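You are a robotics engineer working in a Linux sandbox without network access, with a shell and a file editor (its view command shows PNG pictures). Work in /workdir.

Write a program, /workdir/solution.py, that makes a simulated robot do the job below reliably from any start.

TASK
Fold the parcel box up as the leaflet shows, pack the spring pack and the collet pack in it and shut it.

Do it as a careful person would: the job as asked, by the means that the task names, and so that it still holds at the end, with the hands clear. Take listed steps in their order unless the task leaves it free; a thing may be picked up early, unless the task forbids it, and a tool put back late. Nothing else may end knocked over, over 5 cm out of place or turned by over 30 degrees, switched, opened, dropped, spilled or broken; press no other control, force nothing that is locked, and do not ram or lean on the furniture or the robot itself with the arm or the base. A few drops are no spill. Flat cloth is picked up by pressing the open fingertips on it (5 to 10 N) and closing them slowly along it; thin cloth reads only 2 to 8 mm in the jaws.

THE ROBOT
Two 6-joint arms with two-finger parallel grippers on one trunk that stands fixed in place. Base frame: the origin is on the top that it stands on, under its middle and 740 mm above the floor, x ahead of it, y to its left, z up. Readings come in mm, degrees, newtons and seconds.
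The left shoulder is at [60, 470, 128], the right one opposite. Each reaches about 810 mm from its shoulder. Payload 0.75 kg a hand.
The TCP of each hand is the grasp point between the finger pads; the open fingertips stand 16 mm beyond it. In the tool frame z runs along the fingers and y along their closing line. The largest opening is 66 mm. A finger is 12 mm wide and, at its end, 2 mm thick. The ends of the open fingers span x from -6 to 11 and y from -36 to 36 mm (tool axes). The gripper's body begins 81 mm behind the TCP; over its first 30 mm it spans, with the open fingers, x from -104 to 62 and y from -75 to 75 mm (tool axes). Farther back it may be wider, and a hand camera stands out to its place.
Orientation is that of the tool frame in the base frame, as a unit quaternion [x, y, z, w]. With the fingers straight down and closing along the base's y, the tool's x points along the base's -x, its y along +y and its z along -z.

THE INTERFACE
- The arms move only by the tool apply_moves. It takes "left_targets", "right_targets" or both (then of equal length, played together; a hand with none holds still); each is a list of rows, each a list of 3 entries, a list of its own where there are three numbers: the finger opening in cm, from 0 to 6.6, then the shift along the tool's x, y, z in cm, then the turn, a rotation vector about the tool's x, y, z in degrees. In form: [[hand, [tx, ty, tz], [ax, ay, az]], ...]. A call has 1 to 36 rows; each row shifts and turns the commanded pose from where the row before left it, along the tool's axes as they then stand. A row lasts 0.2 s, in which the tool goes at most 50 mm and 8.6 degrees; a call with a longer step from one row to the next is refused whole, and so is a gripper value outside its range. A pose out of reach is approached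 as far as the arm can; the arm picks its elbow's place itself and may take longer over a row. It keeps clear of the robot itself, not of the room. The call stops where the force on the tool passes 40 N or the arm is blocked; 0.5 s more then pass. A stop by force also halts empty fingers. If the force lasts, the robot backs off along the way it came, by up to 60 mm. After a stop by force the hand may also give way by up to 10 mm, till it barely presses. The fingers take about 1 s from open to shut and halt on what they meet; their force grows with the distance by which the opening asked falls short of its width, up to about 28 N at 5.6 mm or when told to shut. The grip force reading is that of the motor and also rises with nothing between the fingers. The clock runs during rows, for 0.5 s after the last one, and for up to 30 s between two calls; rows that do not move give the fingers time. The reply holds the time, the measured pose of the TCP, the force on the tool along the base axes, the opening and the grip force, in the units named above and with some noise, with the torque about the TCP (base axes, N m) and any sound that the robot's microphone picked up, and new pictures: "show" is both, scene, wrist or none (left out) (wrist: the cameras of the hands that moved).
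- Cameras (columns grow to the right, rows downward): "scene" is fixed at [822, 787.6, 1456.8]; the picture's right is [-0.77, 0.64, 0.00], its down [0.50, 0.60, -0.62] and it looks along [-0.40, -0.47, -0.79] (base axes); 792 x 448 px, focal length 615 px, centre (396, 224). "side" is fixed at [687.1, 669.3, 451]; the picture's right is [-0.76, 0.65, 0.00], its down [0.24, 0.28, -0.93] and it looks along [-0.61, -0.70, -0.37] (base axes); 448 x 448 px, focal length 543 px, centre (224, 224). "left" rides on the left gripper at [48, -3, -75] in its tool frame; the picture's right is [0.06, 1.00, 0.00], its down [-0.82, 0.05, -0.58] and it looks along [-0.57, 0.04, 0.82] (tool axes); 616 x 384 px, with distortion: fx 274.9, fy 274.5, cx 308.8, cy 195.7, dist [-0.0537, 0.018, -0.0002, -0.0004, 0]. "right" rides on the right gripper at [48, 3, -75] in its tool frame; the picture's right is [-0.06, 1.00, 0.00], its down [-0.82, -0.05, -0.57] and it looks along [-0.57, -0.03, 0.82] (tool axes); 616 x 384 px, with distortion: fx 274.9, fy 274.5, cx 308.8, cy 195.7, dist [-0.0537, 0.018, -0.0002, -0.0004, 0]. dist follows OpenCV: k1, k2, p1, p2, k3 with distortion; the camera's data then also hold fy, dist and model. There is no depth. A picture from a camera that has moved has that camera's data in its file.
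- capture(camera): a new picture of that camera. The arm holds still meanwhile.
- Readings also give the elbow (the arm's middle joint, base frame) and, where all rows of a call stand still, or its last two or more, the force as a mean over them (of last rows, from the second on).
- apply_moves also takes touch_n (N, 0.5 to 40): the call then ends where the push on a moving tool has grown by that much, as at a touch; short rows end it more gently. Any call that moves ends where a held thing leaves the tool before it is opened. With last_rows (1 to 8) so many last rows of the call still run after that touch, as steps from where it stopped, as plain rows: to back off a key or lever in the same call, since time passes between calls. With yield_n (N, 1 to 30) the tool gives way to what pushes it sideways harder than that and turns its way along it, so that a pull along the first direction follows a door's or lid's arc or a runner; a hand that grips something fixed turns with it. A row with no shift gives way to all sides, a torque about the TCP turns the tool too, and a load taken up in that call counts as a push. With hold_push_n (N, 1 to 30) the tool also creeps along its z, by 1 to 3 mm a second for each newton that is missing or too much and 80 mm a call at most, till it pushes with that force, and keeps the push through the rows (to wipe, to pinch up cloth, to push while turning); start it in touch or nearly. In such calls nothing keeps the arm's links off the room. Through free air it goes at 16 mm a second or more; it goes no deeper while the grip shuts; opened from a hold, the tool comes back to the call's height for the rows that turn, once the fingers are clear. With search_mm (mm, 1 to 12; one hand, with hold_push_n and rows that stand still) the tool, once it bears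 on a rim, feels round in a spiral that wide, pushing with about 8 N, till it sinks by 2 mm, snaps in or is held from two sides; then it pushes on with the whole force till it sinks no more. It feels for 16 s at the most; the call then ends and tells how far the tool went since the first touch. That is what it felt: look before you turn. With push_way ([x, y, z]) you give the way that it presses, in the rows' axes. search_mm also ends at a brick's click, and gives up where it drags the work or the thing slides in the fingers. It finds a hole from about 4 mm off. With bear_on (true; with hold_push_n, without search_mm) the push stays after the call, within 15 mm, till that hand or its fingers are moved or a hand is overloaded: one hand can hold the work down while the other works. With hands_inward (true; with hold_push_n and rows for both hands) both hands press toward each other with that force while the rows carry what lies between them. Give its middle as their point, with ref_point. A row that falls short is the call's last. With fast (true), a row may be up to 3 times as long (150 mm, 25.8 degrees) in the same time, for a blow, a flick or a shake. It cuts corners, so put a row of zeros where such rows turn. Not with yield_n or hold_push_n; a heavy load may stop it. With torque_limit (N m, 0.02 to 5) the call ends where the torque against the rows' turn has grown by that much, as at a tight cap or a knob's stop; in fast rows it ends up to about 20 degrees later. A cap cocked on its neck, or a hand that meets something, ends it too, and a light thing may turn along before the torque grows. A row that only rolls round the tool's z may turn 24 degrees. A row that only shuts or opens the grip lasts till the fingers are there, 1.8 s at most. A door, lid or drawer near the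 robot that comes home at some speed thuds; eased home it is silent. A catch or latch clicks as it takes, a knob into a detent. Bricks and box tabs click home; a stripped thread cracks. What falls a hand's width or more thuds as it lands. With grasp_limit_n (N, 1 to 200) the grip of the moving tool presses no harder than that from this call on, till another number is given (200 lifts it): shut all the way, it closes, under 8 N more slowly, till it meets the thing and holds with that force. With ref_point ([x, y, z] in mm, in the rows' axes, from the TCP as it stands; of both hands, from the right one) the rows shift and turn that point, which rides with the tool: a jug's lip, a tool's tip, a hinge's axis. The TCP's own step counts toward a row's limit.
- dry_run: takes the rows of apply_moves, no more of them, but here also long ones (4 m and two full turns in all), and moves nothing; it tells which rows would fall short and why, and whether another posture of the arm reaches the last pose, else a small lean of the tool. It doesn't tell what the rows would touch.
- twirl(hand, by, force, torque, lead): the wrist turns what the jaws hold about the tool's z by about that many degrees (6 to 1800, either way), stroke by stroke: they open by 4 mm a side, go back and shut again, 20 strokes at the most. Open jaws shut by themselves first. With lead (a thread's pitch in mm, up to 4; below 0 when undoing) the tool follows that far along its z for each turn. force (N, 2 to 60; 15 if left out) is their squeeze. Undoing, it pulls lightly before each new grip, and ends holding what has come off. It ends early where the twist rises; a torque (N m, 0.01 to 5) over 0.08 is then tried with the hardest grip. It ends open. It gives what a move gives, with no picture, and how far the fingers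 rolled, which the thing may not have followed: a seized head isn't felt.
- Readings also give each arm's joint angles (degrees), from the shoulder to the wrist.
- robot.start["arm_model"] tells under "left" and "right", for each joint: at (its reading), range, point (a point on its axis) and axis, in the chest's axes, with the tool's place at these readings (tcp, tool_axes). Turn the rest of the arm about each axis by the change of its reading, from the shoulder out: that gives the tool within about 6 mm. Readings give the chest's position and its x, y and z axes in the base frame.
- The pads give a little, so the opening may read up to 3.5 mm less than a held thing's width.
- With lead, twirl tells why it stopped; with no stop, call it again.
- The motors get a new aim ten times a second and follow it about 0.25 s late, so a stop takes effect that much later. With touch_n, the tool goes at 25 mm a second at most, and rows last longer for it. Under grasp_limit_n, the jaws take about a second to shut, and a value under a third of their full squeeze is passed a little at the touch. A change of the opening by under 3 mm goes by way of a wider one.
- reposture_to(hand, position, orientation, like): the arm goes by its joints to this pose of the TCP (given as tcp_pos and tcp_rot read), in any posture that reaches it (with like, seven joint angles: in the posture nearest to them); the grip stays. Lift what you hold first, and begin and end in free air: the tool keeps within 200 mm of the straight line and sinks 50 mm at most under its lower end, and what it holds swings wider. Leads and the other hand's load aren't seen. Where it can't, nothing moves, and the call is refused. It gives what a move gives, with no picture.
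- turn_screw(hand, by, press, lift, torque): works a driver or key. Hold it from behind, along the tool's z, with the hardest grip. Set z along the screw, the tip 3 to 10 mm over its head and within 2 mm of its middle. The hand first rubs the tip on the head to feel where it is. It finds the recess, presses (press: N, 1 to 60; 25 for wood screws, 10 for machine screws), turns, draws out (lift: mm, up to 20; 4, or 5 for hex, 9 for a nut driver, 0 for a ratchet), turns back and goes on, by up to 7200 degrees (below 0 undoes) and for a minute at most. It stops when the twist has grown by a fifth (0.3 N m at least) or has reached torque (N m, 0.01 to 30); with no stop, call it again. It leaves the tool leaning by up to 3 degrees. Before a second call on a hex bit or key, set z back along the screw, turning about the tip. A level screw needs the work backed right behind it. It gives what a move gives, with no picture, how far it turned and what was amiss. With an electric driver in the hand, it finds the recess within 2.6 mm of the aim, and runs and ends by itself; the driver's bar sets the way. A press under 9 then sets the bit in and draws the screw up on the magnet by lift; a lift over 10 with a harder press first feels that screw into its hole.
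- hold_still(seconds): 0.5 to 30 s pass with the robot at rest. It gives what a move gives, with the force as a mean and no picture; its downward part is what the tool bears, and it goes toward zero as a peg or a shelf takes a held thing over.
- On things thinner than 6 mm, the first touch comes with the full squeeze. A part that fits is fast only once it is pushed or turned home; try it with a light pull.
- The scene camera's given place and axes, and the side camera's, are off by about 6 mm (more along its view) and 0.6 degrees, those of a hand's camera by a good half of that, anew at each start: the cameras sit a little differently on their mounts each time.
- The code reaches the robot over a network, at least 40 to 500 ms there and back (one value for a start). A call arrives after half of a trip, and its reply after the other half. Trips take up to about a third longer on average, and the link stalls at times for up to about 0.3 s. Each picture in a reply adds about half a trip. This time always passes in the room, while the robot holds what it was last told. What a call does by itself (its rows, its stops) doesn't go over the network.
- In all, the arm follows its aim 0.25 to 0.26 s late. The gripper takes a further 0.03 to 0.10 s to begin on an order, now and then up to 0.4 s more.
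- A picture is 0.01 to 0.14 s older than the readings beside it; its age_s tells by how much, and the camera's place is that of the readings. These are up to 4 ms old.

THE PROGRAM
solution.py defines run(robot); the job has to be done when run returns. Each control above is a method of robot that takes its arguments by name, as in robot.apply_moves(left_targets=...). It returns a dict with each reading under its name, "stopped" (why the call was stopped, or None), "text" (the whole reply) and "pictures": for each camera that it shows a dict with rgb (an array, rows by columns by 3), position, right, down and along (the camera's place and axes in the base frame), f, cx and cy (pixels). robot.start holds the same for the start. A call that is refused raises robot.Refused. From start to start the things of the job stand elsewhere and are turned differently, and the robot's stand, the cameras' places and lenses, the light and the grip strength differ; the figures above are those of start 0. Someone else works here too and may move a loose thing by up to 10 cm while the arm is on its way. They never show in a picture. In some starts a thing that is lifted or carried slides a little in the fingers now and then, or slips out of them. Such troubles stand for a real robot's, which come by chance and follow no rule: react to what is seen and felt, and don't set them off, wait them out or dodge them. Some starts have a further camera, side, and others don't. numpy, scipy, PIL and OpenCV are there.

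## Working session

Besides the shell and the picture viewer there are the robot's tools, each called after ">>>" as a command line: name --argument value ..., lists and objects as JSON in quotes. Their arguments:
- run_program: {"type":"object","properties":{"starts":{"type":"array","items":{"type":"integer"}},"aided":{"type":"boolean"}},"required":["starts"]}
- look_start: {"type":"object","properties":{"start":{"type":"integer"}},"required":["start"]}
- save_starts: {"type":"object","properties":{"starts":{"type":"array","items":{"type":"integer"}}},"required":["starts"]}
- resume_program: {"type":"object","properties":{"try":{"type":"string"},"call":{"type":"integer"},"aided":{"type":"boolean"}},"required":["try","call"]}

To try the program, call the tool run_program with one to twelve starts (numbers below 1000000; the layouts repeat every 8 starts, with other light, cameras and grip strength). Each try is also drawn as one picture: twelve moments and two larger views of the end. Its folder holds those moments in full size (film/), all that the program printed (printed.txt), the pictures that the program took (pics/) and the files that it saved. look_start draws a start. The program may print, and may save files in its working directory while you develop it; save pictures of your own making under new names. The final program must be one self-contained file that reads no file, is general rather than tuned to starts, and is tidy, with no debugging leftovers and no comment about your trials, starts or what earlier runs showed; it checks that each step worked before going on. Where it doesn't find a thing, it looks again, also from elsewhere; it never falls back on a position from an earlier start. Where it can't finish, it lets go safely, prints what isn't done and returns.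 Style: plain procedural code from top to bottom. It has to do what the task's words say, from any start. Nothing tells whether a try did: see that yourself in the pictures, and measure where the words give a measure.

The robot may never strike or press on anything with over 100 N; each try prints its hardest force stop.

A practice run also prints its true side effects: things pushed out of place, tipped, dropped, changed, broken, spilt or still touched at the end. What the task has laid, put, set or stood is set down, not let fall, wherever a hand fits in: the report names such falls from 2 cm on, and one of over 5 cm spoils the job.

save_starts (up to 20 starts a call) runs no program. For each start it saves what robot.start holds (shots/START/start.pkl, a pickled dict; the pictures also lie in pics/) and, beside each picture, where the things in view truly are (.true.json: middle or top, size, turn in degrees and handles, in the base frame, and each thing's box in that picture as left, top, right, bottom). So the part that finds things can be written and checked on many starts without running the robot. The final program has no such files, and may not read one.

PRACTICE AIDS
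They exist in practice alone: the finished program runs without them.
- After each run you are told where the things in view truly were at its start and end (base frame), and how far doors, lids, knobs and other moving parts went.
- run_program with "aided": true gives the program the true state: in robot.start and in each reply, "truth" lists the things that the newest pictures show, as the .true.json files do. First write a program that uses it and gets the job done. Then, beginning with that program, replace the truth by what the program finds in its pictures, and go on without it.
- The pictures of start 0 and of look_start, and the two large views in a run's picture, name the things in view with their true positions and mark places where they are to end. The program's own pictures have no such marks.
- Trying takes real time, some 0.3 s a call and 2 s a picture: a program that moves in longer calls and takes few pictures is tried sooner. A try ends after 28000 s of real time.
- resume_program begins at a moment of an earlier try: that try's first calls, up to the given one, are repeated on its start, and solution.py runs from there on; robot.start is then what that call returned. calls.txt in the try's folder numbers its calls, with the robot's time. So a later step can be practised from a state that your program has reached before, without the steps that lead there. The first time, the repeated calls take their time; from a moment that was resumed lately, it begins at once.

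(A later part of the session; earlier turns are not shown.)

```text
[481] t=1116 look [216.1  49.8] err[ 1.2 -0.1 -0.4] moved[-7.9 10.4  0.6] w-:-1/1 back:20/21 lid:5/3 |
[488] t=1135 look [221.8  45.5] err[ 0.8 -0.7 -0.3] moved[-1.   6.3  0. ] |
STOP None ["right hand out of reach, approached as far as the arm can: row 2 (row 2: the arm would meet the robot's body; short by 11.0 mm and 0.0 degrees)"]
wing: a pose was out of reach
    in crease_wing:906 move:261 play:220
[496] t=1154 look [214.9  56.2] err[ 1.3 -0.4 -0.6] moved[-7.4 10.3  0.6] w-:-1/1 back:19/20 lid:5/2 | back=20
[503] t=1172 look [222.1  44. ] err[ 0.7  0.1 -0.2] moved[-0.7  3.9 -0.3] |
STOP None ["right hand out of reach, approached as far as the arm can: row 2 (row 2: the arm would meet the robot's body; short by 22.0 mm and 1.0 degrees)"]
wing: a pose was out of reach
    in crease_wing:906 move:261 play:220
[511] t=1192 look [214.8  53.5] err[ 0.9 -0.1 -0.2] moved[-7.4  9.6  0.3] w-:-1/1 back:19/19 lid:4/3 | top=87
STUCK wing

start 18: the program ran to its end; ended at 289 s after 104 calls; force stops 0; side effects: none; picture: runs/036_start18/film.png
truly, at the start (base frame, mm): parcel box middle [190.0, -6.0, 2.0], turned 177.0 degrees; spring pack middle [42.0, 240.0, 9.0], turned -176.0 degrees; parcel box inside top [190.0, -8.0, 3.0], turned 177.0 degrees; collet pack middle [198.0, 307.0, 9.0], turned -153.0 degrees; parcel box left lid wing middle [284.0, -257.0, 2.0], turned to 0.0 degrees (shut 90.0, open 0.0); parcel box lid flap middle [170.0, -360.0, 2.0], turned to 0.0 degrees (shut 90.0, open 0.0); parcel box lid middle [176.0, -247.0, 2.0], turned to 0.0 degrees (shut 90.0, open 0.0); parcel box left back ear middle [301.0, -135.0, 2.0], turned to 0.0 degrees (shut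 90.0, open 0.0); parcel box inner wall middle [201.0, 176.0, 2.0], turned to -0.0 degrees (shut 90.0, open 0.0); parcel box wall top middle [199.0, 147.0, 2.0], turned to -0.0 degrees (shut 90.0, open 0.0); parcel box left front ear middle [315.0, 110.0, 2.0], turned to -0.0 degrees (shut 90.0, open 0.0); parcel box right lid wing middle [68.0, -244.0, 2.0], turned to 0.0 degrees (shut 90.0, open 0.0)
truly, at the end (base frame, mm): parcel box middle [166.0, 9.0, 2.0], turned 178.0 degrees; spring pack middle [42.0, 240.0, 9.0], turned -176.0 degrees; parcel box inside top [166.0, 7.0, 3.0], turned 178.0 degrees; collet pack middle [198.0, 307.0, 9.0], turned -153.0 degrees; parcel box inner wall middle [172.0, 191.0, 2.0], turned to -0.0 degrees (shut 90.0, open 0.0); parcel box wall top middle [171.0, 162.0, 2.0], turned to -0.0 degrees (shut 90.0, open 0.0); parcel box lid middle [159.0, -232.0, 2.0], turned to -0.0 degrees (shut 90.0, open 0.0); parcel box front wall middle [170.0, 132.0, 2.0], turned to 0.1 degrees (shut 90.0, open 0.0); parcel box left front ear middle [278.0, 128.0, 22.0], turned to -0.9 degrees (shut 90.0, open 0.0); parcel box back wall middle [162.0, -114.0, 2.0], turned to 0.0 degrees (shut 90.0, open 0.0); parcel box left back ear middle [271.0, -117.0, 22.0], turned to -1.0 degrees (shut 90.0, open 0.0); parcel box left lid wing middle [267.0, -239.0, 2.0], turned to 0.1 degrees (shut 90.0, open 0.0); parcel box right lid wing middle [51.0, -232.0, 2.0], turned to 0.1 degrees (shut 90.0, open 0.0); parcel box right back ear middle [44.0, -110.0, 2.0], turned to 0.4 degrees (shut 90.0, open 0.0); parcel box right front ear middle [52.0, 135.0, 2.0], turned to 0.2 degrees (shut 90.0, open 0.0); parcel box lid flap middle [155.0, -346.0, 2.0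], turned to 0.0 degrees (shut 90.0, open 0.0)
truly, parts that move: parcel box left lid wing turns from 90 (shut) to 0 (open) degrees: 0 at the start, 0 to 0.1 on the way, 0.1 at the end; parcel box lid flap turns from 90 (shut) to 0 (open) degrees: 0 at the start, 0 to 0 on the way, 0 at the end; parcel box lid turns from 90 (shut) to 0 (open) degrees: 0 at the start, -0.2 to 0 on the way, -0 at the end; parcel box left back ear turns from 90 (shut) to 0 (open) degrees: 0 at the start, -1 to 0.1 on the way, -1 at the end; parcel box inner wall turns from 90 (shut) to 0 (open) degrees: -0 at the start, -0 to -0 on the way, -0 at the end; parcel box wall top turns from 90 (shut) to 0 (open) degrees: -0 at the start, -0 to -0 on the way, -0 at the end; parcel box left front ear turns from 90 (shut) to 0 (open) degrees: -0 at the start, -0.9 to -0 on the way, -0.9 at the end; parcel box right lid wing turns from 90 (shut) to 0 (open) degrees: 0 at the start, 0 to 0.1 on the way, 0.1 at the end
.9  0. ] s+:66/nan |
-- near side
sliding the box: the right hand's grip reads 8.5 mm
    in shift_blank:700 check_grip:630
[34] t=114 look [170.8  -7. ] err[ 6.2 -0.2 -1.4] moved[-24.6  -5.1   2.3] | s+=55
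sliding the box: the right hand's grip reads 0.0 mm
    in shift_blank:700 check_grip:630
[40] t=130 look [165.   -6.8] err[-0.2 -0.1 -0. ] moved[ 0.5  0.1 -0.3] |
sliding the box: the right hand's grip reads 0.2 mm
    in shift_blank:700 check_grip:630
[46] t=146 look [167.2  -6.7] err[0.7 0.  0.1] moved[ 1.3  0.  -0.3] |
STOP None ["right hand out of reach, approached as far as the arm can: row 3 (row 3: the arm would meet the robot's body; short by 6.0 mm and 1.0 degrees)"]
near side: a pose was out of reach
    in fold_side:682 lift_flap:663 move:261 play:220
[52] t=160 look [167.   -6.6] err[0.5 0.1 0.1] moved[ 0.  0. -0.] s-:0/nan |
sliding the box: the right hand's grip reads 0.0 mm
    in shift_blank:700 check_grip:630
[58] t=175 look [168.3  -6.4] err[ 0.2 -0.   0.2] moved[ 1.7  0.4 -0.3] |
sliding the box: the right hand's grip reads 0.1 mm
    in shift_blank:700 check_grip:630
[64] t=191 look [169.8  -6.4] err[ 0.6 -0.4 -0. ] moved[ 1.   0.4 -0. ] |
sliding the box: the right hand's grip reads 0.1 mm
    in shift_blank:700 check_grip:630
[70] t=207 look [170.   -6.3] err[ 0.9 -0.2 -0. ] moved[ 0.  0. -0.] |
STOP None ["right hand out of reach, approached as far as the arm can: row 1 (row 1: the arm would meet the robot's body; short by 4.0 mm and 0.0 degrees)"]
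near side: a pose was out of reach
    in fold_side:682 lift_flap:665 move:261 play:220
[79] t=227 look [164.5   9.3] err[0.  0.1 0.1] moved[-5.  15.1  0.3] s-:0/nan | s+=52
sliding the box: the right hand's grip reads 0.1 mm
    in shift_blank:700 check_grip:630
[85] t=243 look [164.7   9.2] err[ 0.4 -0.1  0.1] moved[-0.1  0.1  0. ] |
sliding the box: the right hand's grip reads 0.0 mm
    in shift_blank:700 check_grip:630
[91] t=258 look [165.1   9.5] err[ 0.4  0.2 -0. ] moved[ 0.3  0.  -0. ] |
sliding the box: the right hand's grip reads 0.0 mm
    in shift_blank:700 check_grip:630
[97] t=274 look [166.4   9.7] err[0.3 0.1 0.1] moved[ 1.3  0.4 -0.3] |
STOP None ["right hand out of reach, approached as far as the arm can: row 3 (row 3: the arm would meet the robot's body; short by 23.0 mm and 3.0 degrees)"]
near side: a pose was out of reach
    in fold_side:682 lift_flap:663 move:261 play:220
[103] t=288 look [166.7   9.7] err[0.7 0.  0.1] moved[0. 0. 0.] s-:1/nan |
STUCK near side

start 19: the program ran to its end; ended at 405 s after 163 calls; force stops 0; side effects: none; picture: runs/036_start19/film.png
truly, at the start (base frame, mm): parcel box middle [211.0, -2.0, 2.0], turned 173.0 degrees; spring pack middle [67.0, 313.0, 9.0], turned -155.0 degrees; parcel box inside top [210.0, -4.0, 3.0], turned 173.0 degrees; collet pack middle [200.0, 322.0, 9.0], turned -144.0 degrees; parcel box left lid wing middle [287.0, -258.0, 2.0], turned to 0.0 degrees (shut 90.0, open 0.0); parcel box lid flap middle [166.0, -354.0, 2.0], turned to 0.0 degrees (shut 90.0, open 0.0); parcel box inner wall middle [234.0, 179.0, 2.0], turned to -0.0 degrees (shut 90.0, open 0.0); parcel box lid middle [180.0, -241.0, 2.0], turned to 0.0 degrees (shut 90.0, open 0.0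); parcel box wall top middle [230.0, 150.0, 2.0], turned to -0.0 degrees (shut 90.0, open 0.0); parcel box left back ear middle [312.0, -138.0, 2.0], turned to 0.0 degrees (shut 90.0, open 0.0); parcel box front wall middle [226.0, 120.0, 2.0], turned to -0.0 degrees (shut 90.0, open 0.0); parcel box left front ear middle [343.0, 105.0, 2.0], turned to -0.0 degrees (shut 90.0, open 0.0); parcel box right front ear middle [109.0, 134.0, 2.0], turned to -0.0 degrees (shut 90.0, open 0.0); parcel box back wall middle [195.0, -124.0, 2.0], turned to -0.0 degrees (shut 90.0, open 0.0); parcel box right lid wing middle [73.0, -231.0, 2.0], turned to 0.0 degrees (shut 90.0, open 0.0)
truly, at the end (base frame, mm): parcel box middle [219.0, -39.0, 2.0], turned -178.0 degrees; spring pack middle [67.0, 313.0, 9.0], turned -155.0 degrees; parcel box inside top [219.0, -40.0, 3.0], turned -178.0 degrees; collet pack middle [200.0, 322.0, 9.0], turned -144.0 degrees; parcel box inner wall middle [211.0, 144.0, 2.0], turned to -0.0 degrees (shut 90.0, open 0.0); parcel box lid middle [229.0, -280.0, 2.0], turned to 0.0 degrees (shut 90.0, open 0.0); parcel box wall top middle [212.0, 114.0, 2.0], turned to -0.0 degrees (shut 90.0, open 0.0); parcel box back wall middle [224.0, -162.0, 2.0], turned to -0.0 degrees (shut 90.0, open 0.0); parcel box left back ear middle [332.0, -157.0, 22.0], turned to -1.2 degrees (shut 90.0, open 0.0); parcel box front wall middle [214.0, 85.0, 2.0], turned to 0.0 degrees (shut 90.0, open 0.0); parcel box right front ear middle [138.0, 61.0, 37.0], turned to 69.9 degrees (shut 90.0, open 0.0); parcel box left front ear middle [322.0, 88.0, 22.0], turned to -1.1 degrees (shut 90.0, open 0.0); parcel box left lid wing middle [337.0, -279.0, 2.0],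 turned to 0.3 degrees (shut 90.0, open 0.0); parcel box right back ear middle [122.0, -165.0, 26.0], turned to -1.0 degrees (shut 90.0, open 0.0); parcel box right lid wing middle [121.0, -288.0, 2.0], turned to 0.2 degrees (shut 90.0, open 0.0); parcel box lid flap middle [234.0, -393.0, 2.0], turned to 0.0 degrees (shut 90.0, open 0.0)
truly, parts that move: parcel box left lid wing turns from 90 (shut) to 0 (open) degrees: 0 at the start, 0 to 0.3 on the way, 0.3 at the end; parcel box lid flap turns from 90 (shut) to 0 (open) degrees: 0 at the start, 0 to 0 on the way, 0 at the end; parcel box inner wall turns from 90 (shut) to 0 (open) degrees: -0 at the start, -0 to -0 on the way, -0 at the end; parcel box lid turns from 90 (shut) to 0 (open) degrees: 0 at the start, -0.2 to 0.1 on the way, 0 at the end; parcel box wall top turns from 90 (shut) to 0 (open) degrees: -0 at the start, -0 to -0 on the way, -0 at the end; parcel box left back ear turns from 90 (shut) to 0 (open) degrees: 0 at the start, -1.3 to 0.1 on the way, -1.2 at the end; parcel box front wall turns from 90 (shut) to 0 (open) degrees: -0 at the start, -0 to 0.2 on the way, 0 at the end; parcel box left front ear turns from 90 (shut) to 0 (open) degrees: -0 at the start, -1.5 to -0 on the way, -1.1 at the end
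s grip reads 8.4 mm
    in shift_blank:700 check_grip:630
[50] t=136 look [195.6 -28.8] err[ 0.3 -0.2 -0.1] moved[-23.5  -5.3   2.7] | s+=56
  [58] lifted [1.6 0.9 0.2]  s-=34
  [61] swept [2.6 0.7 0.3]  s-=70
[68] t=182 look [196.  -28.8] err[ 0.5 -0.1  0.2] moved[ 0.2 -0.1 -0.1] s-:65/nan |
-- ear
sliding the box: the right hand's grip reads 0.0 mm
    in shift_blank:700 check_grip:630
[74] t=196 look [196.7 -28.8] err[ 0.2 -0.4  0.1] moved[1.  0.3 0. ] |
sliding the box: the right hand's grip reads 0.2 mm
    in shift_blank:700 check_grip:630
[80] t=210 look [198.5 -28.6] err[ 0.6 -0.2  0.3] moved[ 1.3 -0.1 -0.3] |
sliding the box: the right hand's grip reads 0.0 mm
    in shift_blank:700 check_grip:630
[86] t=224 look [199.8 -28.4] err[ 0.9 -0.7  0.1] moved[1.  0.6 0. ] |
[96] t=255 look [200.  -28.1] err[ 1.2 -0.5  0.2] moved[0. 0. 0.] e-+:66/70 | e-+=70
-- ear
sliding the box: the right hand's grip reads 0.0 mm
    in shift_blank:700 check_grip:630
[102] t=269 look [201.1 -27.7] err[ 1.  -0.3  0.2] moved[ 1.3  0.3 -0.3] |
sliding the box: the right hand's grip reads 0.0 mm
    in shift_blank:700 check_grip:630
[108] t=283 look [201.9 -27.5] err[ 0.8 -0.2  0.2] moved[ 1. -0.  0.] |
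sliding the box: the right hand's grip reads 0.1 mm
    in shift_blank:700 check_grip:630
[114] t=297 look [201.8 -27.4] err[ 0.7 -0.   0.1] moved[0. 0. 0.] |
ear: the left hand's grip reads 0.0 mm
    in fold_ear:719 check_grip:630
[122] t=314 look [203.3 -31.8] err[ 0.5 -0.4  0. ] moved[ 1.5 -4.1  0.3] e++:-3/-1 |
sliding the box: the right hand's grip reads 0.2 mm
    in shift_blank:700 check_grip:630
[128] t=328 look [204.3 -31.5] err[ 0.5 -0.1 -0.2] moved[ 1. -0.  0.] |
sliding the box: the right hand's grip reads 0.0 mm
    in shift_blank:700 check_grip:630
[134] t=342 look [204.3 -31.5] err[ 0.4 -0.1 -0.1] moved[0. 0. 0.] |
sliding the box: the right hand's grip reads 0.0 mm
    in shift_blank:700 check_grip:630
[140] t=356 look [204.9 -31.2] err[0.7 0.1 0.1] moved[ 0.3 -0.  -0.3] |
ear: the left hand's grip reads 0.0 mm
    in fold_ear:719 check_grip:630
[148] t=373 look [206.9 -35.9] err[ 0.4 -0.5  0.3] moved[ 2.2 -4.1  0. ] e++:-3/-1 |
sliding the box: the right hand's grip reads 0.2 mm
    in shift_blank:700 check_grip:630
[154] t=387 look [207.5 -35.8] err[ 0.3 -0.4  0.2] moved[ 0.7 -0.   0. ] |
ear: the left hand's grip reads 0.0 mm
    in fold_ear:719 check_grip:630
[162] t=405 look [210.2 -39.1] err[ 0.4 -0.4  0.1] moved[ 2.5 -3.4  0.3] e++:-2/-1 |
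STUCK ear

start 20: the program ran to its end; ended at 411 s after 160 calls; force stops 1, the hardest at 40 N; side effects: none; picture: runs/036_start20/film.png
truly, at the start (base frame, mm): parcel box middle [203.0, -36.0, 2.0], turned -164.0 degrees; spring pack middle [49.0, 296.0, 9.0], turned 148.0 degrees; parcel box inside top [203.0, -37.0, 3.0], turned -164.0 degrees; collet pack middle [267.0, 272.0, 9.0], turned 178.0 degrees; parcel box lid flap middle [302.0, -376.0, 2.0], turned to 0.0 degrees (shut 90.0, open 0.0); parcel box left lid wing middle [375.0, -241.0, 2.0], turned to 0.0 degrees (shut 90.0, open 0.0); parcel box lid middle [270.0, -267.0, 2.0], turned to -0.0 degrees (shut 90.0, open 0.0); parcel box right lid wing middle [168.0, -301.0, 2.0], turned to 0.0 degrees (shut 90.0, open 0.0); parcel box left front ear middle [282.0, 115.0, 2.0], turned to -0.0 degrees (shut 90.0, open 0.0); parcel box left back ear middle [350.0, -120.0, 2.0], turned to 0.0 degrees (shut 90.0, open 0.0); parcel box back wall middle [237.0, -154.0, 2.0], turned to -0.0 degrees (shut 90.0, open 0.0); parcel box inner wall middle [152.0, 140.0, 2.0], turned to -0.0 degrees (shut 90.0, open 0.0); parcel box wall top middle [160.0, 111.0, 2.0], turned to -0.0 degrees (shut 90.0, open 0.0); parcel box right back ear middle [124.0, -186.0, 2.0], turned to 0.0 degrees (shut 90.0, open 0.0); parcel box front wall middle [169.0, 83.0, 2.0], turned to -0.0 degrees (shut 90.0, open 0.0)
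truly, at the end (base frame, mm): parcel box middle [202.0, -34.0, 2.0], turned 180.0 degrees; spring pack middle [49.0, 296.0, 9.0], turned 148.0 degrees; parcel box inside top [202.0, -36.0, 3.0], turned 180.0 degrees; collet pack middle [267.0, 272.0, 9.0], turned 178.0 degrees; parcel box inner wall middle [204.0, 148.0, 2.0], turned to -0.0 degrees (shut 90.0, open 0.0); parcel box lid middle [200.0, -276.0, 2.0], turned to 0.0 degrees (shut 90.0, open 0.0); parcel box wall top middle [203.0, 119.0, 2.0], turned to -0.0 degrees (shut 90.0, open 0.0); parcel box back wall middle [201.0, -158.0, 2.0], turned to -0.0 degrees (shut 90.0, open 0.0); parcel box left back ear middle [310.0, -158.0, 22.0], turned to -0.8 degrees (shut 90.0, open 0.0); parcel box left front ear middle [312.0, 87.0, 22.0], turned to -1.4 degrees (shut 90.0, open 0.0); parcel box front wall middle [203.0, 89.0, 2.0], turned to 0.0 degrees (shut 90.0, open 0.0); parcel box right front ear middle [127.0, 68.0, 37.0], turned to 71.9 degrees (shut 90.0, open 0.0); parcel box left lid wing middle [308.0, -280.0, 2.0], turned to 0.4 degrees (shut 90.0, open 0.0); parcel box right back ear middle [99.0, -156.0, 26.0], turned to -1.0 degrees (shut 90.0, open 0.0); parcel box right lid wing middle [92.0, -278.0, 2.0], turned to 0.4 degrees (shut 90.0, open 0.0); parcel box lid flap middle [200.0, -389.0, 2.0], turned to 0.0 degrees (shut 90.0, open 0.0)
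truly, parts that move: parcel box lid flap turns from 90 (shut) to 0 (open) degrees: 0 at the start, 0 to 0 on the way, 0 at the end; parcel box left lid wing turns from 90 (shut) to 0 (open) degrees: 0 at the start, 0 to 0.4 on the way, 0.4 at the end; parcel box lid turns from 90 (shut) to 0 (open) degrees: -0 at the start, -0.1 to 0.2 on the way, 0 at the end; parcel box right lid wing turns from 90 (shut) to 0 (open) degrees: 0 at the start, 0 to 0.4 on the way, 0.4 at the end; parcel box left front ear turns from 90 (shut) to 0 (open) degrees: -0 at the start, -1.5 to -0 on the way, -1.4 at the end; parcel box left back ear turns from 90 (shut) to 0 (open) degrees: 0 at the start, -0.9 to 0.1 on the way, -0.8 at the end; parcel box back wall turns from 90 (shut) to 0 (open) degrees: -0 at the start, -0.3 to 0.3 on the way, -0 at the end; parcel box inner wall turns from 90 (shut) to 0 (open) degrees: -0 at the start, -0 to -0 on the way, -0 at the end
71
[70] t=193 look [221.2 -26.3] err[-0.1 -0.6  0.2] moved[ 1.3 -1.  -0.3] s-:65/nan |
-- ear
sliding the box: the right hand's grip reads 8.3 mm
    in shift_blank:700 check_grip:630
[76] t=208 look [197.6 -28. ] err[ 0.2 -0.1 -0. ] moved[-24.   -2.5   1.8] |
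sliding the box: the right hand's grip reads 0.0 mm
    in shift_blank:700 check_grip:630
[82] t=223 look [199.4 -28. ] err[-0.3 -0.4  0.1] moved[ 2.3  0.3 -0.3] |
sliding the box: the right hand's grip reads 0.1 mm
    in shift_blank:700 check_grip:630
[88] t=238 look [202.3 -27.5] err[-0.7 -0.3 -0.3] moved[ 3.3  0.3 -0. ] |
[98] t=269 look [202.8 -28.3] err[ 0.1 -0.4 -0. ] moved[-0.3 -0.7  0. ] e-+:67/72 | e-+=72
-- ear
sliding the box: the right hand's grip reads 0.0 mm
    in shift_blank:700 check_grip:630
[104] t=284 look [202.3 -28.2] err[-0.4 -0.3 -0.1] moved[ 0.  0. -0.] |
sliding the box: the right hand's grip reads 0.0 mm
    in shift_blank:700 check_grip:630
[110] t=298 look [202.2 -28.2] err[-0.5 -0.3 -0. ] moved[ 0.  0. -0.] |
sliding the box: the right hand's grip reads 0.0 mm
    in shift_blank:700 check_grip:630
[116] t=313 look [202.6 -28.1] err[-0.1 -0.2  0. ] moved[ 0.  0. -0.] |
ear: the left hand's grip reads 0.0 mm
    in fold_ear:719 check_grip:630
STOP stopped in row 1 (right hand): the force on the tool passed its limit at 40 N (the readings are from after the stop); the commanded pose is now the measured one []
while letting go: stopped in row 1 (right hand): the force on the tool passed its limit at 40 N (the readings are from after the stop); the commanded pose is now the measured one
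[125] t=332 look [207.6 -28.3] err[-0.5 -0.4 -0.1] moved[ 5.3 -0.   0.6] e++:-8/-1 |
ear: the left hand's grip reads 0.0 mm
    in fold_ear:719 check_grip:630
[133] t=349 look [202.4 -32.9] err[-0.3 -0.4  0.1] moved[-5.4 -4.6 -0.6] e++:-8/-1 |
sliding the box: the right hand's grip reads 0.1 mm
    in shift_blank:700 check_grip:630
[139] t=363 look [205.1 -32.6] err[-0.3 -0.1  0.1] moved[ 2.7 -0.  -0.3] |
sliding the box: the right hand's grip reads 0.1 mm
    in shift_blank:700 check_grip:630
[145] t=378 look [205.2 -32.5] err[-0.2 -0.3  0.1] moved[ 0.   0.3 -0. ] |
sliding the box: the right hand's grip reads 0.0 mm
    in shift_blank:700 check_grip:630
[151] t=393 look [205.1 -32.6] err[-0.4 -0.4  0.1] moved[ 0.  0. -0.] |
ear: the left hand's grip reads 0.0 mm
    in fold_ear:719 check_grip:630
[159] t=410 look [200.4 -37.1] err[-0.4 -0.5 -0.1] moved[-4.7 -4.3 -0.3] e++:-8/-1 |
STUCK ear

start 21: the program ran to its end; ended at 758 s after 320 calls; force stops 0; side effects: none; picture: runs/036_start21/film.png
truly, at the start (base frame, mm): parcel box middle [212.0, 14.0, 2.0], turned -169.0 degrees; spring pack middle [4.0, 331.0, 9.0], turned 149.0 degrees; parcel box inside top [212.0, 12.0, 3.0], turned -169.0 degrees; collet pack middle [189.0, 345.0, 9.0], turned -164.0 degrees; parcel box lid flap middle [280.0, -334.0, 2.0], turned to 0.0 degrees (shut 90.0, open 0.0); parcel box left lid wing middle [364.0, -206.0, 2.0], turned to 0.0 degrees (shut 90.0, open 0.0); parcel box lid middle [258.0, -223.0, 2.0], turned to 0.0 degrees (shut 90.0, open 0.0); parcel box left front ear middle [304.0, 157.0, 2.0], turned to -0.0 degrees (shut 90.0, open 0.0); parcel box right lid wing middle [153.0, -247.0, 2.0], turned to 0.0 degrees (shut 90.0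, open 0.0); parcel box inner wall middle [177.0, 193.0, 2.0], turned to -0.0 degrees (shut 90.0, open 0.0); parcel box wall top middle [182.0, 164.0, 2.0], turned to -0.0 degrees (shut 90.0, open 0.0); parcel box front wall middle [188.0, 135.0, 2.0], turned to -0.0 degrees (shut 90.0, open 0.0); parcel box left back ear middle [351.0, -84.0, 2.0], turned to 0.0 degrees (shut 90.0, open 0.0); parcel box back wall middle [235.0, -107.0, 2.0], turned to -0.0 degrees (shut 90.0, open 0.0)
truly, at the end (base frame, mm): parcel box middle [172.0, -56.0, 2.0], turned -174.0 degrees; spring pack middle [4.0, 331.0, 9.0], turned 149.0 degrees; parcel box inside top [172.0, -58.0, 3.0], turned -174.0 degrees; collet pack middle [189.0, 345.0, 9.0], turned -164.0 degrees; parcel box left back ear middle [269.0, -151.0, 40.0], turned to 69.9 degrees (shut 90.0, open 0.0); parcel box lid middle [195.0, -296.0, 2.0], turned to 0.0 degrees (shut 90.0, open 0.0); parcel box back wall middle [184.0, -179.0, 2.0], turned to -0.0 degrees (shut 90.0, open 0.0); parcel box right back ear middle [106.0, -167.0, 37.0], turned to 70.1 degrees (shut 90.0, open 0.0); parcel box inner wall middle [154.0, 125.0, 2.0], turned to 0.2 degrees (shut 90.0, open 0.0); parcel box left lid wing middle [303.0, -289.0, 2.0], turned to 0.4 degrees (shut 90.0, open 0.0); parcel box left front ear middle [249.0, 55.0, 40.0], turned to 70.2 degrees (shut 90.0, open 0.0); parcel box wall top middle [157.0, 96.0, 2.0], turned to 0.2 degrees (shut 90.0, open 0.0); parcel box front wall middle [160.0, 66.0, 2.0], turned to 0.1 degrees (shut 90.0, open 0.0); parcel box right front ear middle [86.0, 38.0, 37.0], turned to 71.0 degrees (shut 90.0, open 0.0); parcel box right lid wing middle [88.0, -311.0, 2.0],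 turned to 0.5 degrees (shut 90.0, open 0.0); parcel box lid flap middle [206.0, -409.0, 2.0], turned to 0.0 degrees (shut 90.0, open 0.0)
truly, parts that move: parcel box lid flap turns from 90 (shut) to 0 (open) degrees: 0 at the start, 0 to 0 on the way, 0 at the end; parcel box left lid wing turns from 90 (shut) to 0 (open) degrees: 0 at the start, 0 to 0.5 on the way, 0.4 at the end; parcel box lid turns from 90 (shut) to 0 (open) degrees: 0 at the start, -0.3 to 0.7 on the way, 0 at the end; parcel box left front ear turns from 90 (shut) to 0 (open) degrees: -0 at the start, -1 to 139.7 on the way, 70.2 at the end; parcel box right lid wing turns from 90 (shut) to 0 (open) degrees: 0 at the start, 0 to 0.6 on the way, 0.5 at the end; parcel box inner wall turns from 90 (shut) to 0 (open) degrees: -0 at the start, -0 to 0.8 on the way, 0.2 at the end; parcel box wall top turns from 90 (shut) to 0 (open) degrees: -0 at the start, -0.4 to 0.7 on the way, 0.2 at the end; parcel box front wall turns from 90 (shut) to 0 (open) degrees: -0 at the start, -1.5 to 0.5 on the way, 0.1 at the end
 0.1] moved[-8.4 -1.9  0.9] |
[154] t=370 look [204.  -25.5] err[-0.2 -0.3  0.2] moved[-7.7 -0.2  0.3] |
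[162] t=386 look [205.1 -26. ] err[ 0.2 -0.4 -0.2] moved[-7.1 -0.5  0.6] |
[172] t=417 look [205.3 -25.8] err[-0.3 -0.3  0.2] moved[ 0.7 -0.  -0.3] e--:72/70 | e--=70
-- ear
[180] t=433 look [204.6 -25.1] err[-0.  -0.2 -0.1] moved[-7.4  0.1  0.9] |
[188] t=448 look [206.  -26.2] err[-0.3 -0.4 -0.2] moved[-5.7 -0.9  0.3] |
[196] t=464 look [204.2 -25.1] err[-0.  -0.2 -0.1] moved[-7.7  0.1  0.9] |
[206] t=494 look [204.7 -24.8] err[ 0.1 -0.3 -0.1] moved[ 0.3  0.3 -0. ] e+-:72/70 | e+-=70
-- top
[214] t=510 look [204.8 -26.6] err[-0.1 -0.1 -0.1] moved[-7.1 -1.5  0.6] |
[222] t=526 look [206. -24.] err[ 0.   0.2 -0.2] moved[-6.1  0.8  0.6] |
[230] t=541 look [204.2 -23.7] err[-0.4  0.5 -0.1] moved[-7.4  0.8  0.3] |
  [239] lifted [-0.1  0.3  0. ]  s-=67
  [242] swept [-0.1  0.3  0. ] 
top: the left hand's grip reads 0.0 mm
    in crease_top:733 lift_flap:675 check_grip:630
[247] t=585 look [199.6 -35.6] err[-0.  -0.1  0.2] moved[ -5.1 -11.3  -0. ] top:-3/-0 front:1/0 |
[255] t=600 look [198.7 -27.1] err[-0.3 -0.2  0. ] moved[-13.1  -1.9   1.2] |
sliding the box: the right hand's grip reads 0.0 mm
    in shift_blank:700 check_grip:630
[261] t=614 look [179.4 -38.6] err[ 9.5  0.  -1.9] moved[-29.3 -12.1   4.2] |
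sliding the box: the right hand's grip reads 0.0 mm
    in shift_blank:700 check_grip:630
[267] t=628 look [169.9 -39.7] err[-0.  -0.1  0.1] moved[0. 0. 0.] |
  [276] lifted [ 0.   0.4 -0. ]  s+=49
  [279] swept [ 0.1  0.6 -0. ] 
top: the left hand's grip reads 0.0 mm
    in crease_top:733 lift_flap:675 check_grip:630
[284] t=672 look [171.5 -49.6] err[ 8.6  0.  -1.9] moved[ -8.  -10.3   0.6] top:1/-0 front:-0/0 |
sliding the box: the right hand's grip reads 0.1 mm
    in shift_blank:700 check_grip:630
[290] t=686 look [169.  -49.4] err[ 0.  -0.2  0.1] moved[ 6.1  0.7 -0.6] |
sliding the box: the right hand's grip reads 0.0 mm
    in shift_blank:700 check_grip:630
[296] t=700 look [169.2 -49.4] err[ 0.3 -0.2  0.1] moved[ 0.  0. -0.] |
sliding the box: the right hand's grip reads 0.0 mm
    in shift_blank:700 check_grip:630
[302] t=714 look [169.2 -49.3] err[-0.1 -0.1 -0.2] moved[ 0.3 -0.   0.3] |
  [311] lifted [ 0.1  0.3 -0.1] 
  [314] swept [ 0.1  0.1 -0.1] 
top: the left hand's grip reads 0.0 mm
    in crease_top:733 lift_flap:675 check_grip:630
[319] t=758 look [165.9 -59.1] err[ 0.2 -0.2  0. ] moved[-4.6 -9.3 -0. ] top:-1/0 front:1/0 |
STUCK top

start 22: the program ran to its end; ended at 448 s after 185 calls; force stops 1, the hardest at 40 N; side effects: none; picture: runs/036_start22/film.png
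truly, at the start (base frame, mm): parcel box middle [201.0, 37.0, 2.0], turned -166.0 degrees; spring pack middle [-2.0, 275.0, 9.0], turned 139.0 degrees; parcel box inside top [202.0, 35.0, 3.0], turned -166.0 degrees; collet pack middle [223.0, 327.0, 9.0], turned 151.0 degrees; parcel box lid flap middle [285.0, -308.0, 2.0], turned to 0.0 degrees (shut 90.0, open 0.0); parcel box left lid wing middle [364.0, -175.0, 2.0], turned to 0.0 degrees (shut 90.0, open 0.0); parcel box lid middle [259.0, -197.0, 2.0], turned to 0.0 degrees (shut 90.0, open 0.0); parcel box left front ear middle [287.0, 184.0, 2.0], turned to -0.0 degrees (shut 90.0, open 0.0); parcel box right lid wing middle [155.0, -226.0, 2.0], turned to 0.0 degrees (shut 90.0, open 0.0); parcel box inner wall middle [158.0, 214.0, 2.0], turned to -0.0 degrees (shut 90.0, open 0.0); parcel box wall top middle [165.0, 186.0, 2.0], turned to -0.0 degrees (shut 90.0, open 0.0); parcel box front wall middle [172.0, 157.0, 2.0], turned to -0.0 degrees (shut 90.0, open 0.0)
truly, at the end (base frame, mm): parcel box middle [215.0, -34.0, 2.0], turned -178.0 degrees; spring pack middle [-2.0, 275.0, 9.0], turned 139.0 degrees; parcel box inside top [215.0, -36.0, 3.0], turned -178.0 degrees; collet pack middle [223.0, 327.0, 9.0], turned 151.0 degrees; parcel box inner wall middle [209.0, 148.0, 2.0], turned to -0.1 degrees (shut 90.0, open 0.0); parcel box lid middle [224.0, -276.0, 2.0], turned to 0.0 degrees (shut 90.0, open 0.0); parcel box wall top middle [210.0, 119.0, 2.0], turned to -0.1 degrees (shut 90.0, open 0.0); parcel box back wall middle [220.0, -158.0, 2.0], turned to -0.0 degrees (shut 90.0, open 0.0); parcel box left back ear middle [328.0, -153.0, 22.0], turned to -0.9 degrees (shut 90.0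, open 0.0); parcel box front wall middle [211.0, 89.0, 2.0], turned to 0.1 degrees (shut 90.0, open 0.0); parcel box right front ear middle [136.0, 66.0, 37.0], turned to 71.0 degrees (shut 90.0, open 0.0); parcel box left front ear middle [320.0, 92.0, 22.0], turned to -1.3 degrees (shut 90.0, open 0.0); parcel box left lid wing middle [331.0, -275.0, 2.0], turned to 0.4 degrees (shut 90.0, open 0.0); parcel box right back ear middle [117.0, -160.0, 26.0], turned to -1.2 degrees (shut 90.0, open 0.0); parcel box right lid wing middle [116.0, -283.0, 2.0], turned to 0.3 degrees (shut 90.0, open 0.0); parcel box lid flap middle [227.0, -389.0, 2.0], turned to 0.0 degrees (shut 90.0, open 0.0)
truly, parts that move: parcel box lid flap turns from 90 (shut) to 0 (open) degrees: 0 at the start, 0 to 0 on the way, 0 at the end; parcel box left lid wing turns from 90 (shut) to 0 (open) degrees: 0 at the start, 0 to 0.4 on the way, 0.4 at the end; parcel box lid turns from 90 (shut) to 0 (open) degrees: 0 at the start, -0.2 to 0.1 on the way, 0 at the end; parcel box left front ear turns from 90 (shut) to 0 (open) degrees: -0 at the start, -1.4 to -0 on the way, -1.3 at the end; parcel box right lid wing turns from 90 (shut) to 0 (open) degrees: 0 at the start, 0 to 0.3 on the way, 0.3 at the end; parcel box inner wall turns from 90 (shut) to 0 (open) degrees: -0 at the start, -0.1 to -0 on the way, -0.1 at the end; parcel box wall top turns from 90 (shut) to 0 (open) degrees: -0 at the start, -0.1 to -0 on the way, -0.1 at the end; parcel box front wall turns from 90 (shut) to 0 (open) degrees: -0 at the start, -0 to 0.7 on the way, 0.1 at the end
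and's grip reads 0.2 mm
    in shift_blank:700 check_grip:630
[72] t=185 look [198.4 -26.7] err[-0.1 -0.3  0.2] moved[ 0.3 -0.   0. ] |
sliding the box: the right hand's grip reads 0.0 mm
    in shift_blank:700 check_grip:630
[78] t=198 look [198.4 -26.7] err[-0.1 -0.4  0.2] moved[0. 0. 0.] |
  [86] lifted [2.  0.7 0.1]  s+=51 s-=4
  [89] swept [5.  0.8 0.7]  s-=68
[96] t=243 look [200.2 -27.1] err[ 0.1 -0.5  0. ] moved[ 1.7 -0.4  0. ] s-:65/nan |
-- ear
sliding the box: the right hand's grip reads 0.0 mm
    in shift_blank:700 check_grip:630
[102] t=257 look [200.1 -27. ] err[-0.  -0.3 -0. ] moved[0. 0. 0.] |
sliding the box: the right hand's grip reads 0.1 mm
    in shift_blank:700 check_grip:630
[108] t=271 look [200.4 -27.1] err[-0.1 -0.8 -0.1] moved[0.3 0.3 0. ] |
sliding the box: the right hand's grip reads 0.0 mm
    in shift_blank:700 check_grip:630
[114] t=285 look [200.8 -27. ] err[ 0.3 -0.6 -0.1] moved[0. 0. 0.] |
[124] t=315 look [200.3 -27.3] err[ 0.1 -0.6 -0.1] moved[-0.3 -0.3  0. ] e-+:67/71 | e-+=71
-- ear
sliding the box: the right hand's grip reads 0.0 mm
    in shift_blank:700 check_grip:630
[130] t=329 look [200.4 -27. ] err[ 0.2 -0.3 -0.1] moved[0. 0. 0.] |
sliding the box: the right hand's grip reads 0.2 mm
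    in shift_blank:700 check_grip:630
[136] t=343 look [200.2 -27.1] err[-0.2 -0.4 -0. ] moved[ 0.3 -0.   0. ] |
sliding the box: the right hand's grip reads 0.2 mm
    in shift_blank:700 check_grip:630
[142] t=357 look [200.2 -27.2] err[-0.3 -0.5 -0. ] moved[0. 0. 0.] |
ear: the left hand's grip reads 0.1 mm
    in fold_ear:719 check_grip:630
[150] t=373 look [202.8 -30.7] err[ 0.3 -0.4  0.1] moved[ 1.9 -3.7  0. ] e++:-8/-1 |
sliding the box: the right hand's grip reads 0.0 mm
    in shift_blank:700 check_grip:630
[156] t=386 look [203.1 -30.7] err[-0.  -0.3  0. ] moved[ 0.7 -0.   0. ] |
sliding the box: the right hand's grip reads 0.0 mm
    in shift_blank:700 check_grip:630
[162] t=401 look [204.5 -30.4] err[ 0.  -0.7 -0.1] moved[1.4 0.6 0. ] |
sliding the box: the right hand's grip reads 0.0 mm
    in shift_blank:700 check_grip:630
[168] t=415 look [205.  -30.4] err[ 0.1 -0.7  0. ] moved[ 0.3 -0.  -0.3] |
ear: the left hand's grip reads 0.1 mm
    in fold_ear:719 check_grip:630
[176] t=431 look [207.8 -34. ] err[-0.  -0.6  0.2] moved[ 2.9 -3.8  0. ] e++:-8/-1 |
ear: the left hand's grip reads 0.0 mm
    in fold_ear:719 check_grip:630
[184] t=448 look [210.  -37.9] err[-0.1 -0.6 -0.1] moved[ 2.2 -4.1  0.3] e++:-8/-1 |
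STUCK ear

start 23: the program ran to its end; ended at 113 s after 42 calls; force stops 2, the hardest at 42 N; side effects: none; picture: runs/036_start23/film.png
truly, at the start (base frame, mm): parcel box middle [158.0, 7.0, 2.0], turned -3.0 degrees; spring pack middle [270.0, -292.0, 9.0], turned -15.0 degrees; parcel box inside top [158.0, 8.0, 3.0], turned -3.0 degrees; collet pack middle [34.0, -340.0, 9.0], turned 22.0 degrees; parcel box lid flap middle [174.0, 361.0, 2.0], turned to 0.0 degrees (shut 90.0, open 0.0); parcel box right lid wing middle [276.0, 246.0, 2.0], turned to 0.0 degrees (shut 90.0, open 0.0); parcel box right front ear middle [270.0, -121.0, 2.0], turned to -0.0 degrees (shut 90.0, open 0.0); parcel box inner wall middle [150.0, -176.0, 2.0], turned to -0.0 degrees (shut 90.0, open 0.0); parcel box lid middle [168.0, 248.0, 2.0], turned to 0.0 degrees (shut 90.0, open 0.0); parcel box wall top middle [151.0, -146.0, 2.0], turned to -0.0 degrees (shut 90.0, open 0.0); leaflet middle [475.0, -22.0, 133.0], turned -86.0 degrees; parcel box front wall middle [152.0, -117.0, 2.0], turned to -0.0 degrees (shut 90.0, open 0.0); parcel box right back ear middle [281.0, 124.0, 2.0], turned to 0.0 degrees (shut 90.0, open 0.0)
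truly, at the end (base frame, mm): parcel box middle [153.0, -1.0, 2.0], turned -2.0 degrees; spring pack middle [270.0, -292.0, 9.0], turned -15.0 degrees; parcel box inside top [153.0, 1.0, 3.0], turned -2.0 degrees; collet pack middle [34.0, -340.0, 9.0], turned 22.0 degrees; parcel box inner wall middle [147.0, -184.0, 2.0], turned to -0.0 degrees (shut 90.0, open 0.0); parcel box wall top middle [148.0, -154.0, 2.0], turned to -0.0 degrees (shut 90.0, open 0.0); parcel box lid middle [161.0, 240.0, 2.0], turned to 0.0 degrees (shut 90.0, open 0.0); parcel box back wall middle [157.0, 122.0, 2.0], turned to -0.0 degrees (shut 90.0, open 0.0); parcel box front wall middle [149.0, -124.0, 2.0], turned to 0.2 degrees (shut 90.0, open 0.0); parcel box right lid wing middle [269.0, 240.0, 2.0], turned to 0.0 degrees (shut 90.0, open 0.0); parcel box right back ear middle [275.0, 117.0, 3.0], turned to 0.1 degrees (shut 90.0, open 0.0); parcel box right front ear middle [267.0, -127.0, 3.0], turned to -0.0 degrees (shut 90.0, open 0.0); parcel box left lid wing middle [53.0, 247.0, 2.0], turned to 0.0 degrees (shut 90.0, open 0.0); parcel box left front ear middle [31.0, -120.0, 2.0], turned to -0.0 degrees (shut 90.0, open 0.0); parcel box left back ear middle [39.0, 125.0, 2.0], turned to 0.1 degrees (shut 90.0, open 0.0); parcel box lid flap middle [165.0, 353.0, 2.0], turned to 0.0 degrees (shut 90.0, open 0.0)
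truly, parts that move: parcel box lid flap turns from 90 (shut) to 0 (open) degrees: 0 at the start, 0 to 0 on the way, 0 at the end; parcel box right lid wing turns from 90 (shut) to 0 (open) degrees: 0 at the start, 0 to 0 on the way, 0 at the end; parcel box right front ear turns from 90 (shut) to 0 (open) degrees: -0 at the start, -0 to -0 on the way, -0 at the end; parcel box inner wall turns from 90 (shut) to 0 (open) degrees: -0 at the start, -0 to -0 on the way, -0 at the end; parcel box lid turns from 90 (shut) to 0 (open) degrees: 0 at the start, -0.1 to 0 on the way, 0 at the end; parcel box wall top turns from 90 (shut) to 0 (open) degrees: -0 at the start, -0 to -0 on the way, -0 at the end; parcel box front wall turns from 90 (shut) to 0 (open) degrees: -0 at the start, -0 to 0.2 on the way, 0.2 at the end; parcel box right back ear turns from 90 (shut) to 0 (open) degrees: 0 at the start, 0 to 0.1 on the way, 0.1 at the end
calibrated 7 [155.    9.4] [ 0.6 -0.4  0.4 -2.1  0.3  1.5] [-0.9  0.4 -0.2  2.8  1.2  3.9]
[10] t=44 look [154.7   9.4] err[-0.2 -0.1 -0.1] moved[-0.1  0.1  0.1] |
-- far side
STOP None ["right hand out of reach, approached as far as the arm can: row 8 (row 8: the arm would meet the robot's body; short by 7.0 mm and 1.0 degrees)"]
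far side: a pose was out of reach
    in fold_side:682 lift_flap:664 hold_down:621 move:261 play:220
[18] t=62 look [151.3  -1.9] err[-0.3 -0.1 -0.1] moved[-2.8 11.5 -0. ] s+:-0/nan |
STOP None ["right hand out of reach, approached as far as the arm can: row 8 (row 8: the arm would meet the robot's body; short by 7.0 mm and 1.0 degrees)"]
far side: a pose was out of reach
    in fold_side:682 lift_flap:664 hold_down:621 move:261 play:220
STOP stopped in row 1 (right hand): the force on the tool passed its limit at 42 N (the readings are from after the stop); the commanded pose is now the measured one []
while letting go: stopped in row 1 (right hand): the force on the tool passed its limit at 42 N (the readings are from after the stop); the commanded pose is now the measured one
[27] t=79 look [152.6   2.7] err[ 0.  -0.4 -0.1] moved[ 0.8 -4.4 -0. ] s+:0/nan |
  [35] lifted [-0.3  0.9 -0.2] 
STOP stopped in row 6 (right hand): the force on the tool passed its limit at 40 N (the readings are from after the stop); the commanded pose is now the measured one []
far side: stopped in row 6 (right hand): the force on the tool passed its limit at 40 N (the readings are from after the stop); the commanded pose is now the measured one
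    in fold_side:682 lift_flap:670 move:261 play:220
[41] t=113 look [150.    1.8] err[-0.2 -0.5  0.2] moved[-2.3  1.1 -0.9] s+:4/nan |
STUCK far side
```

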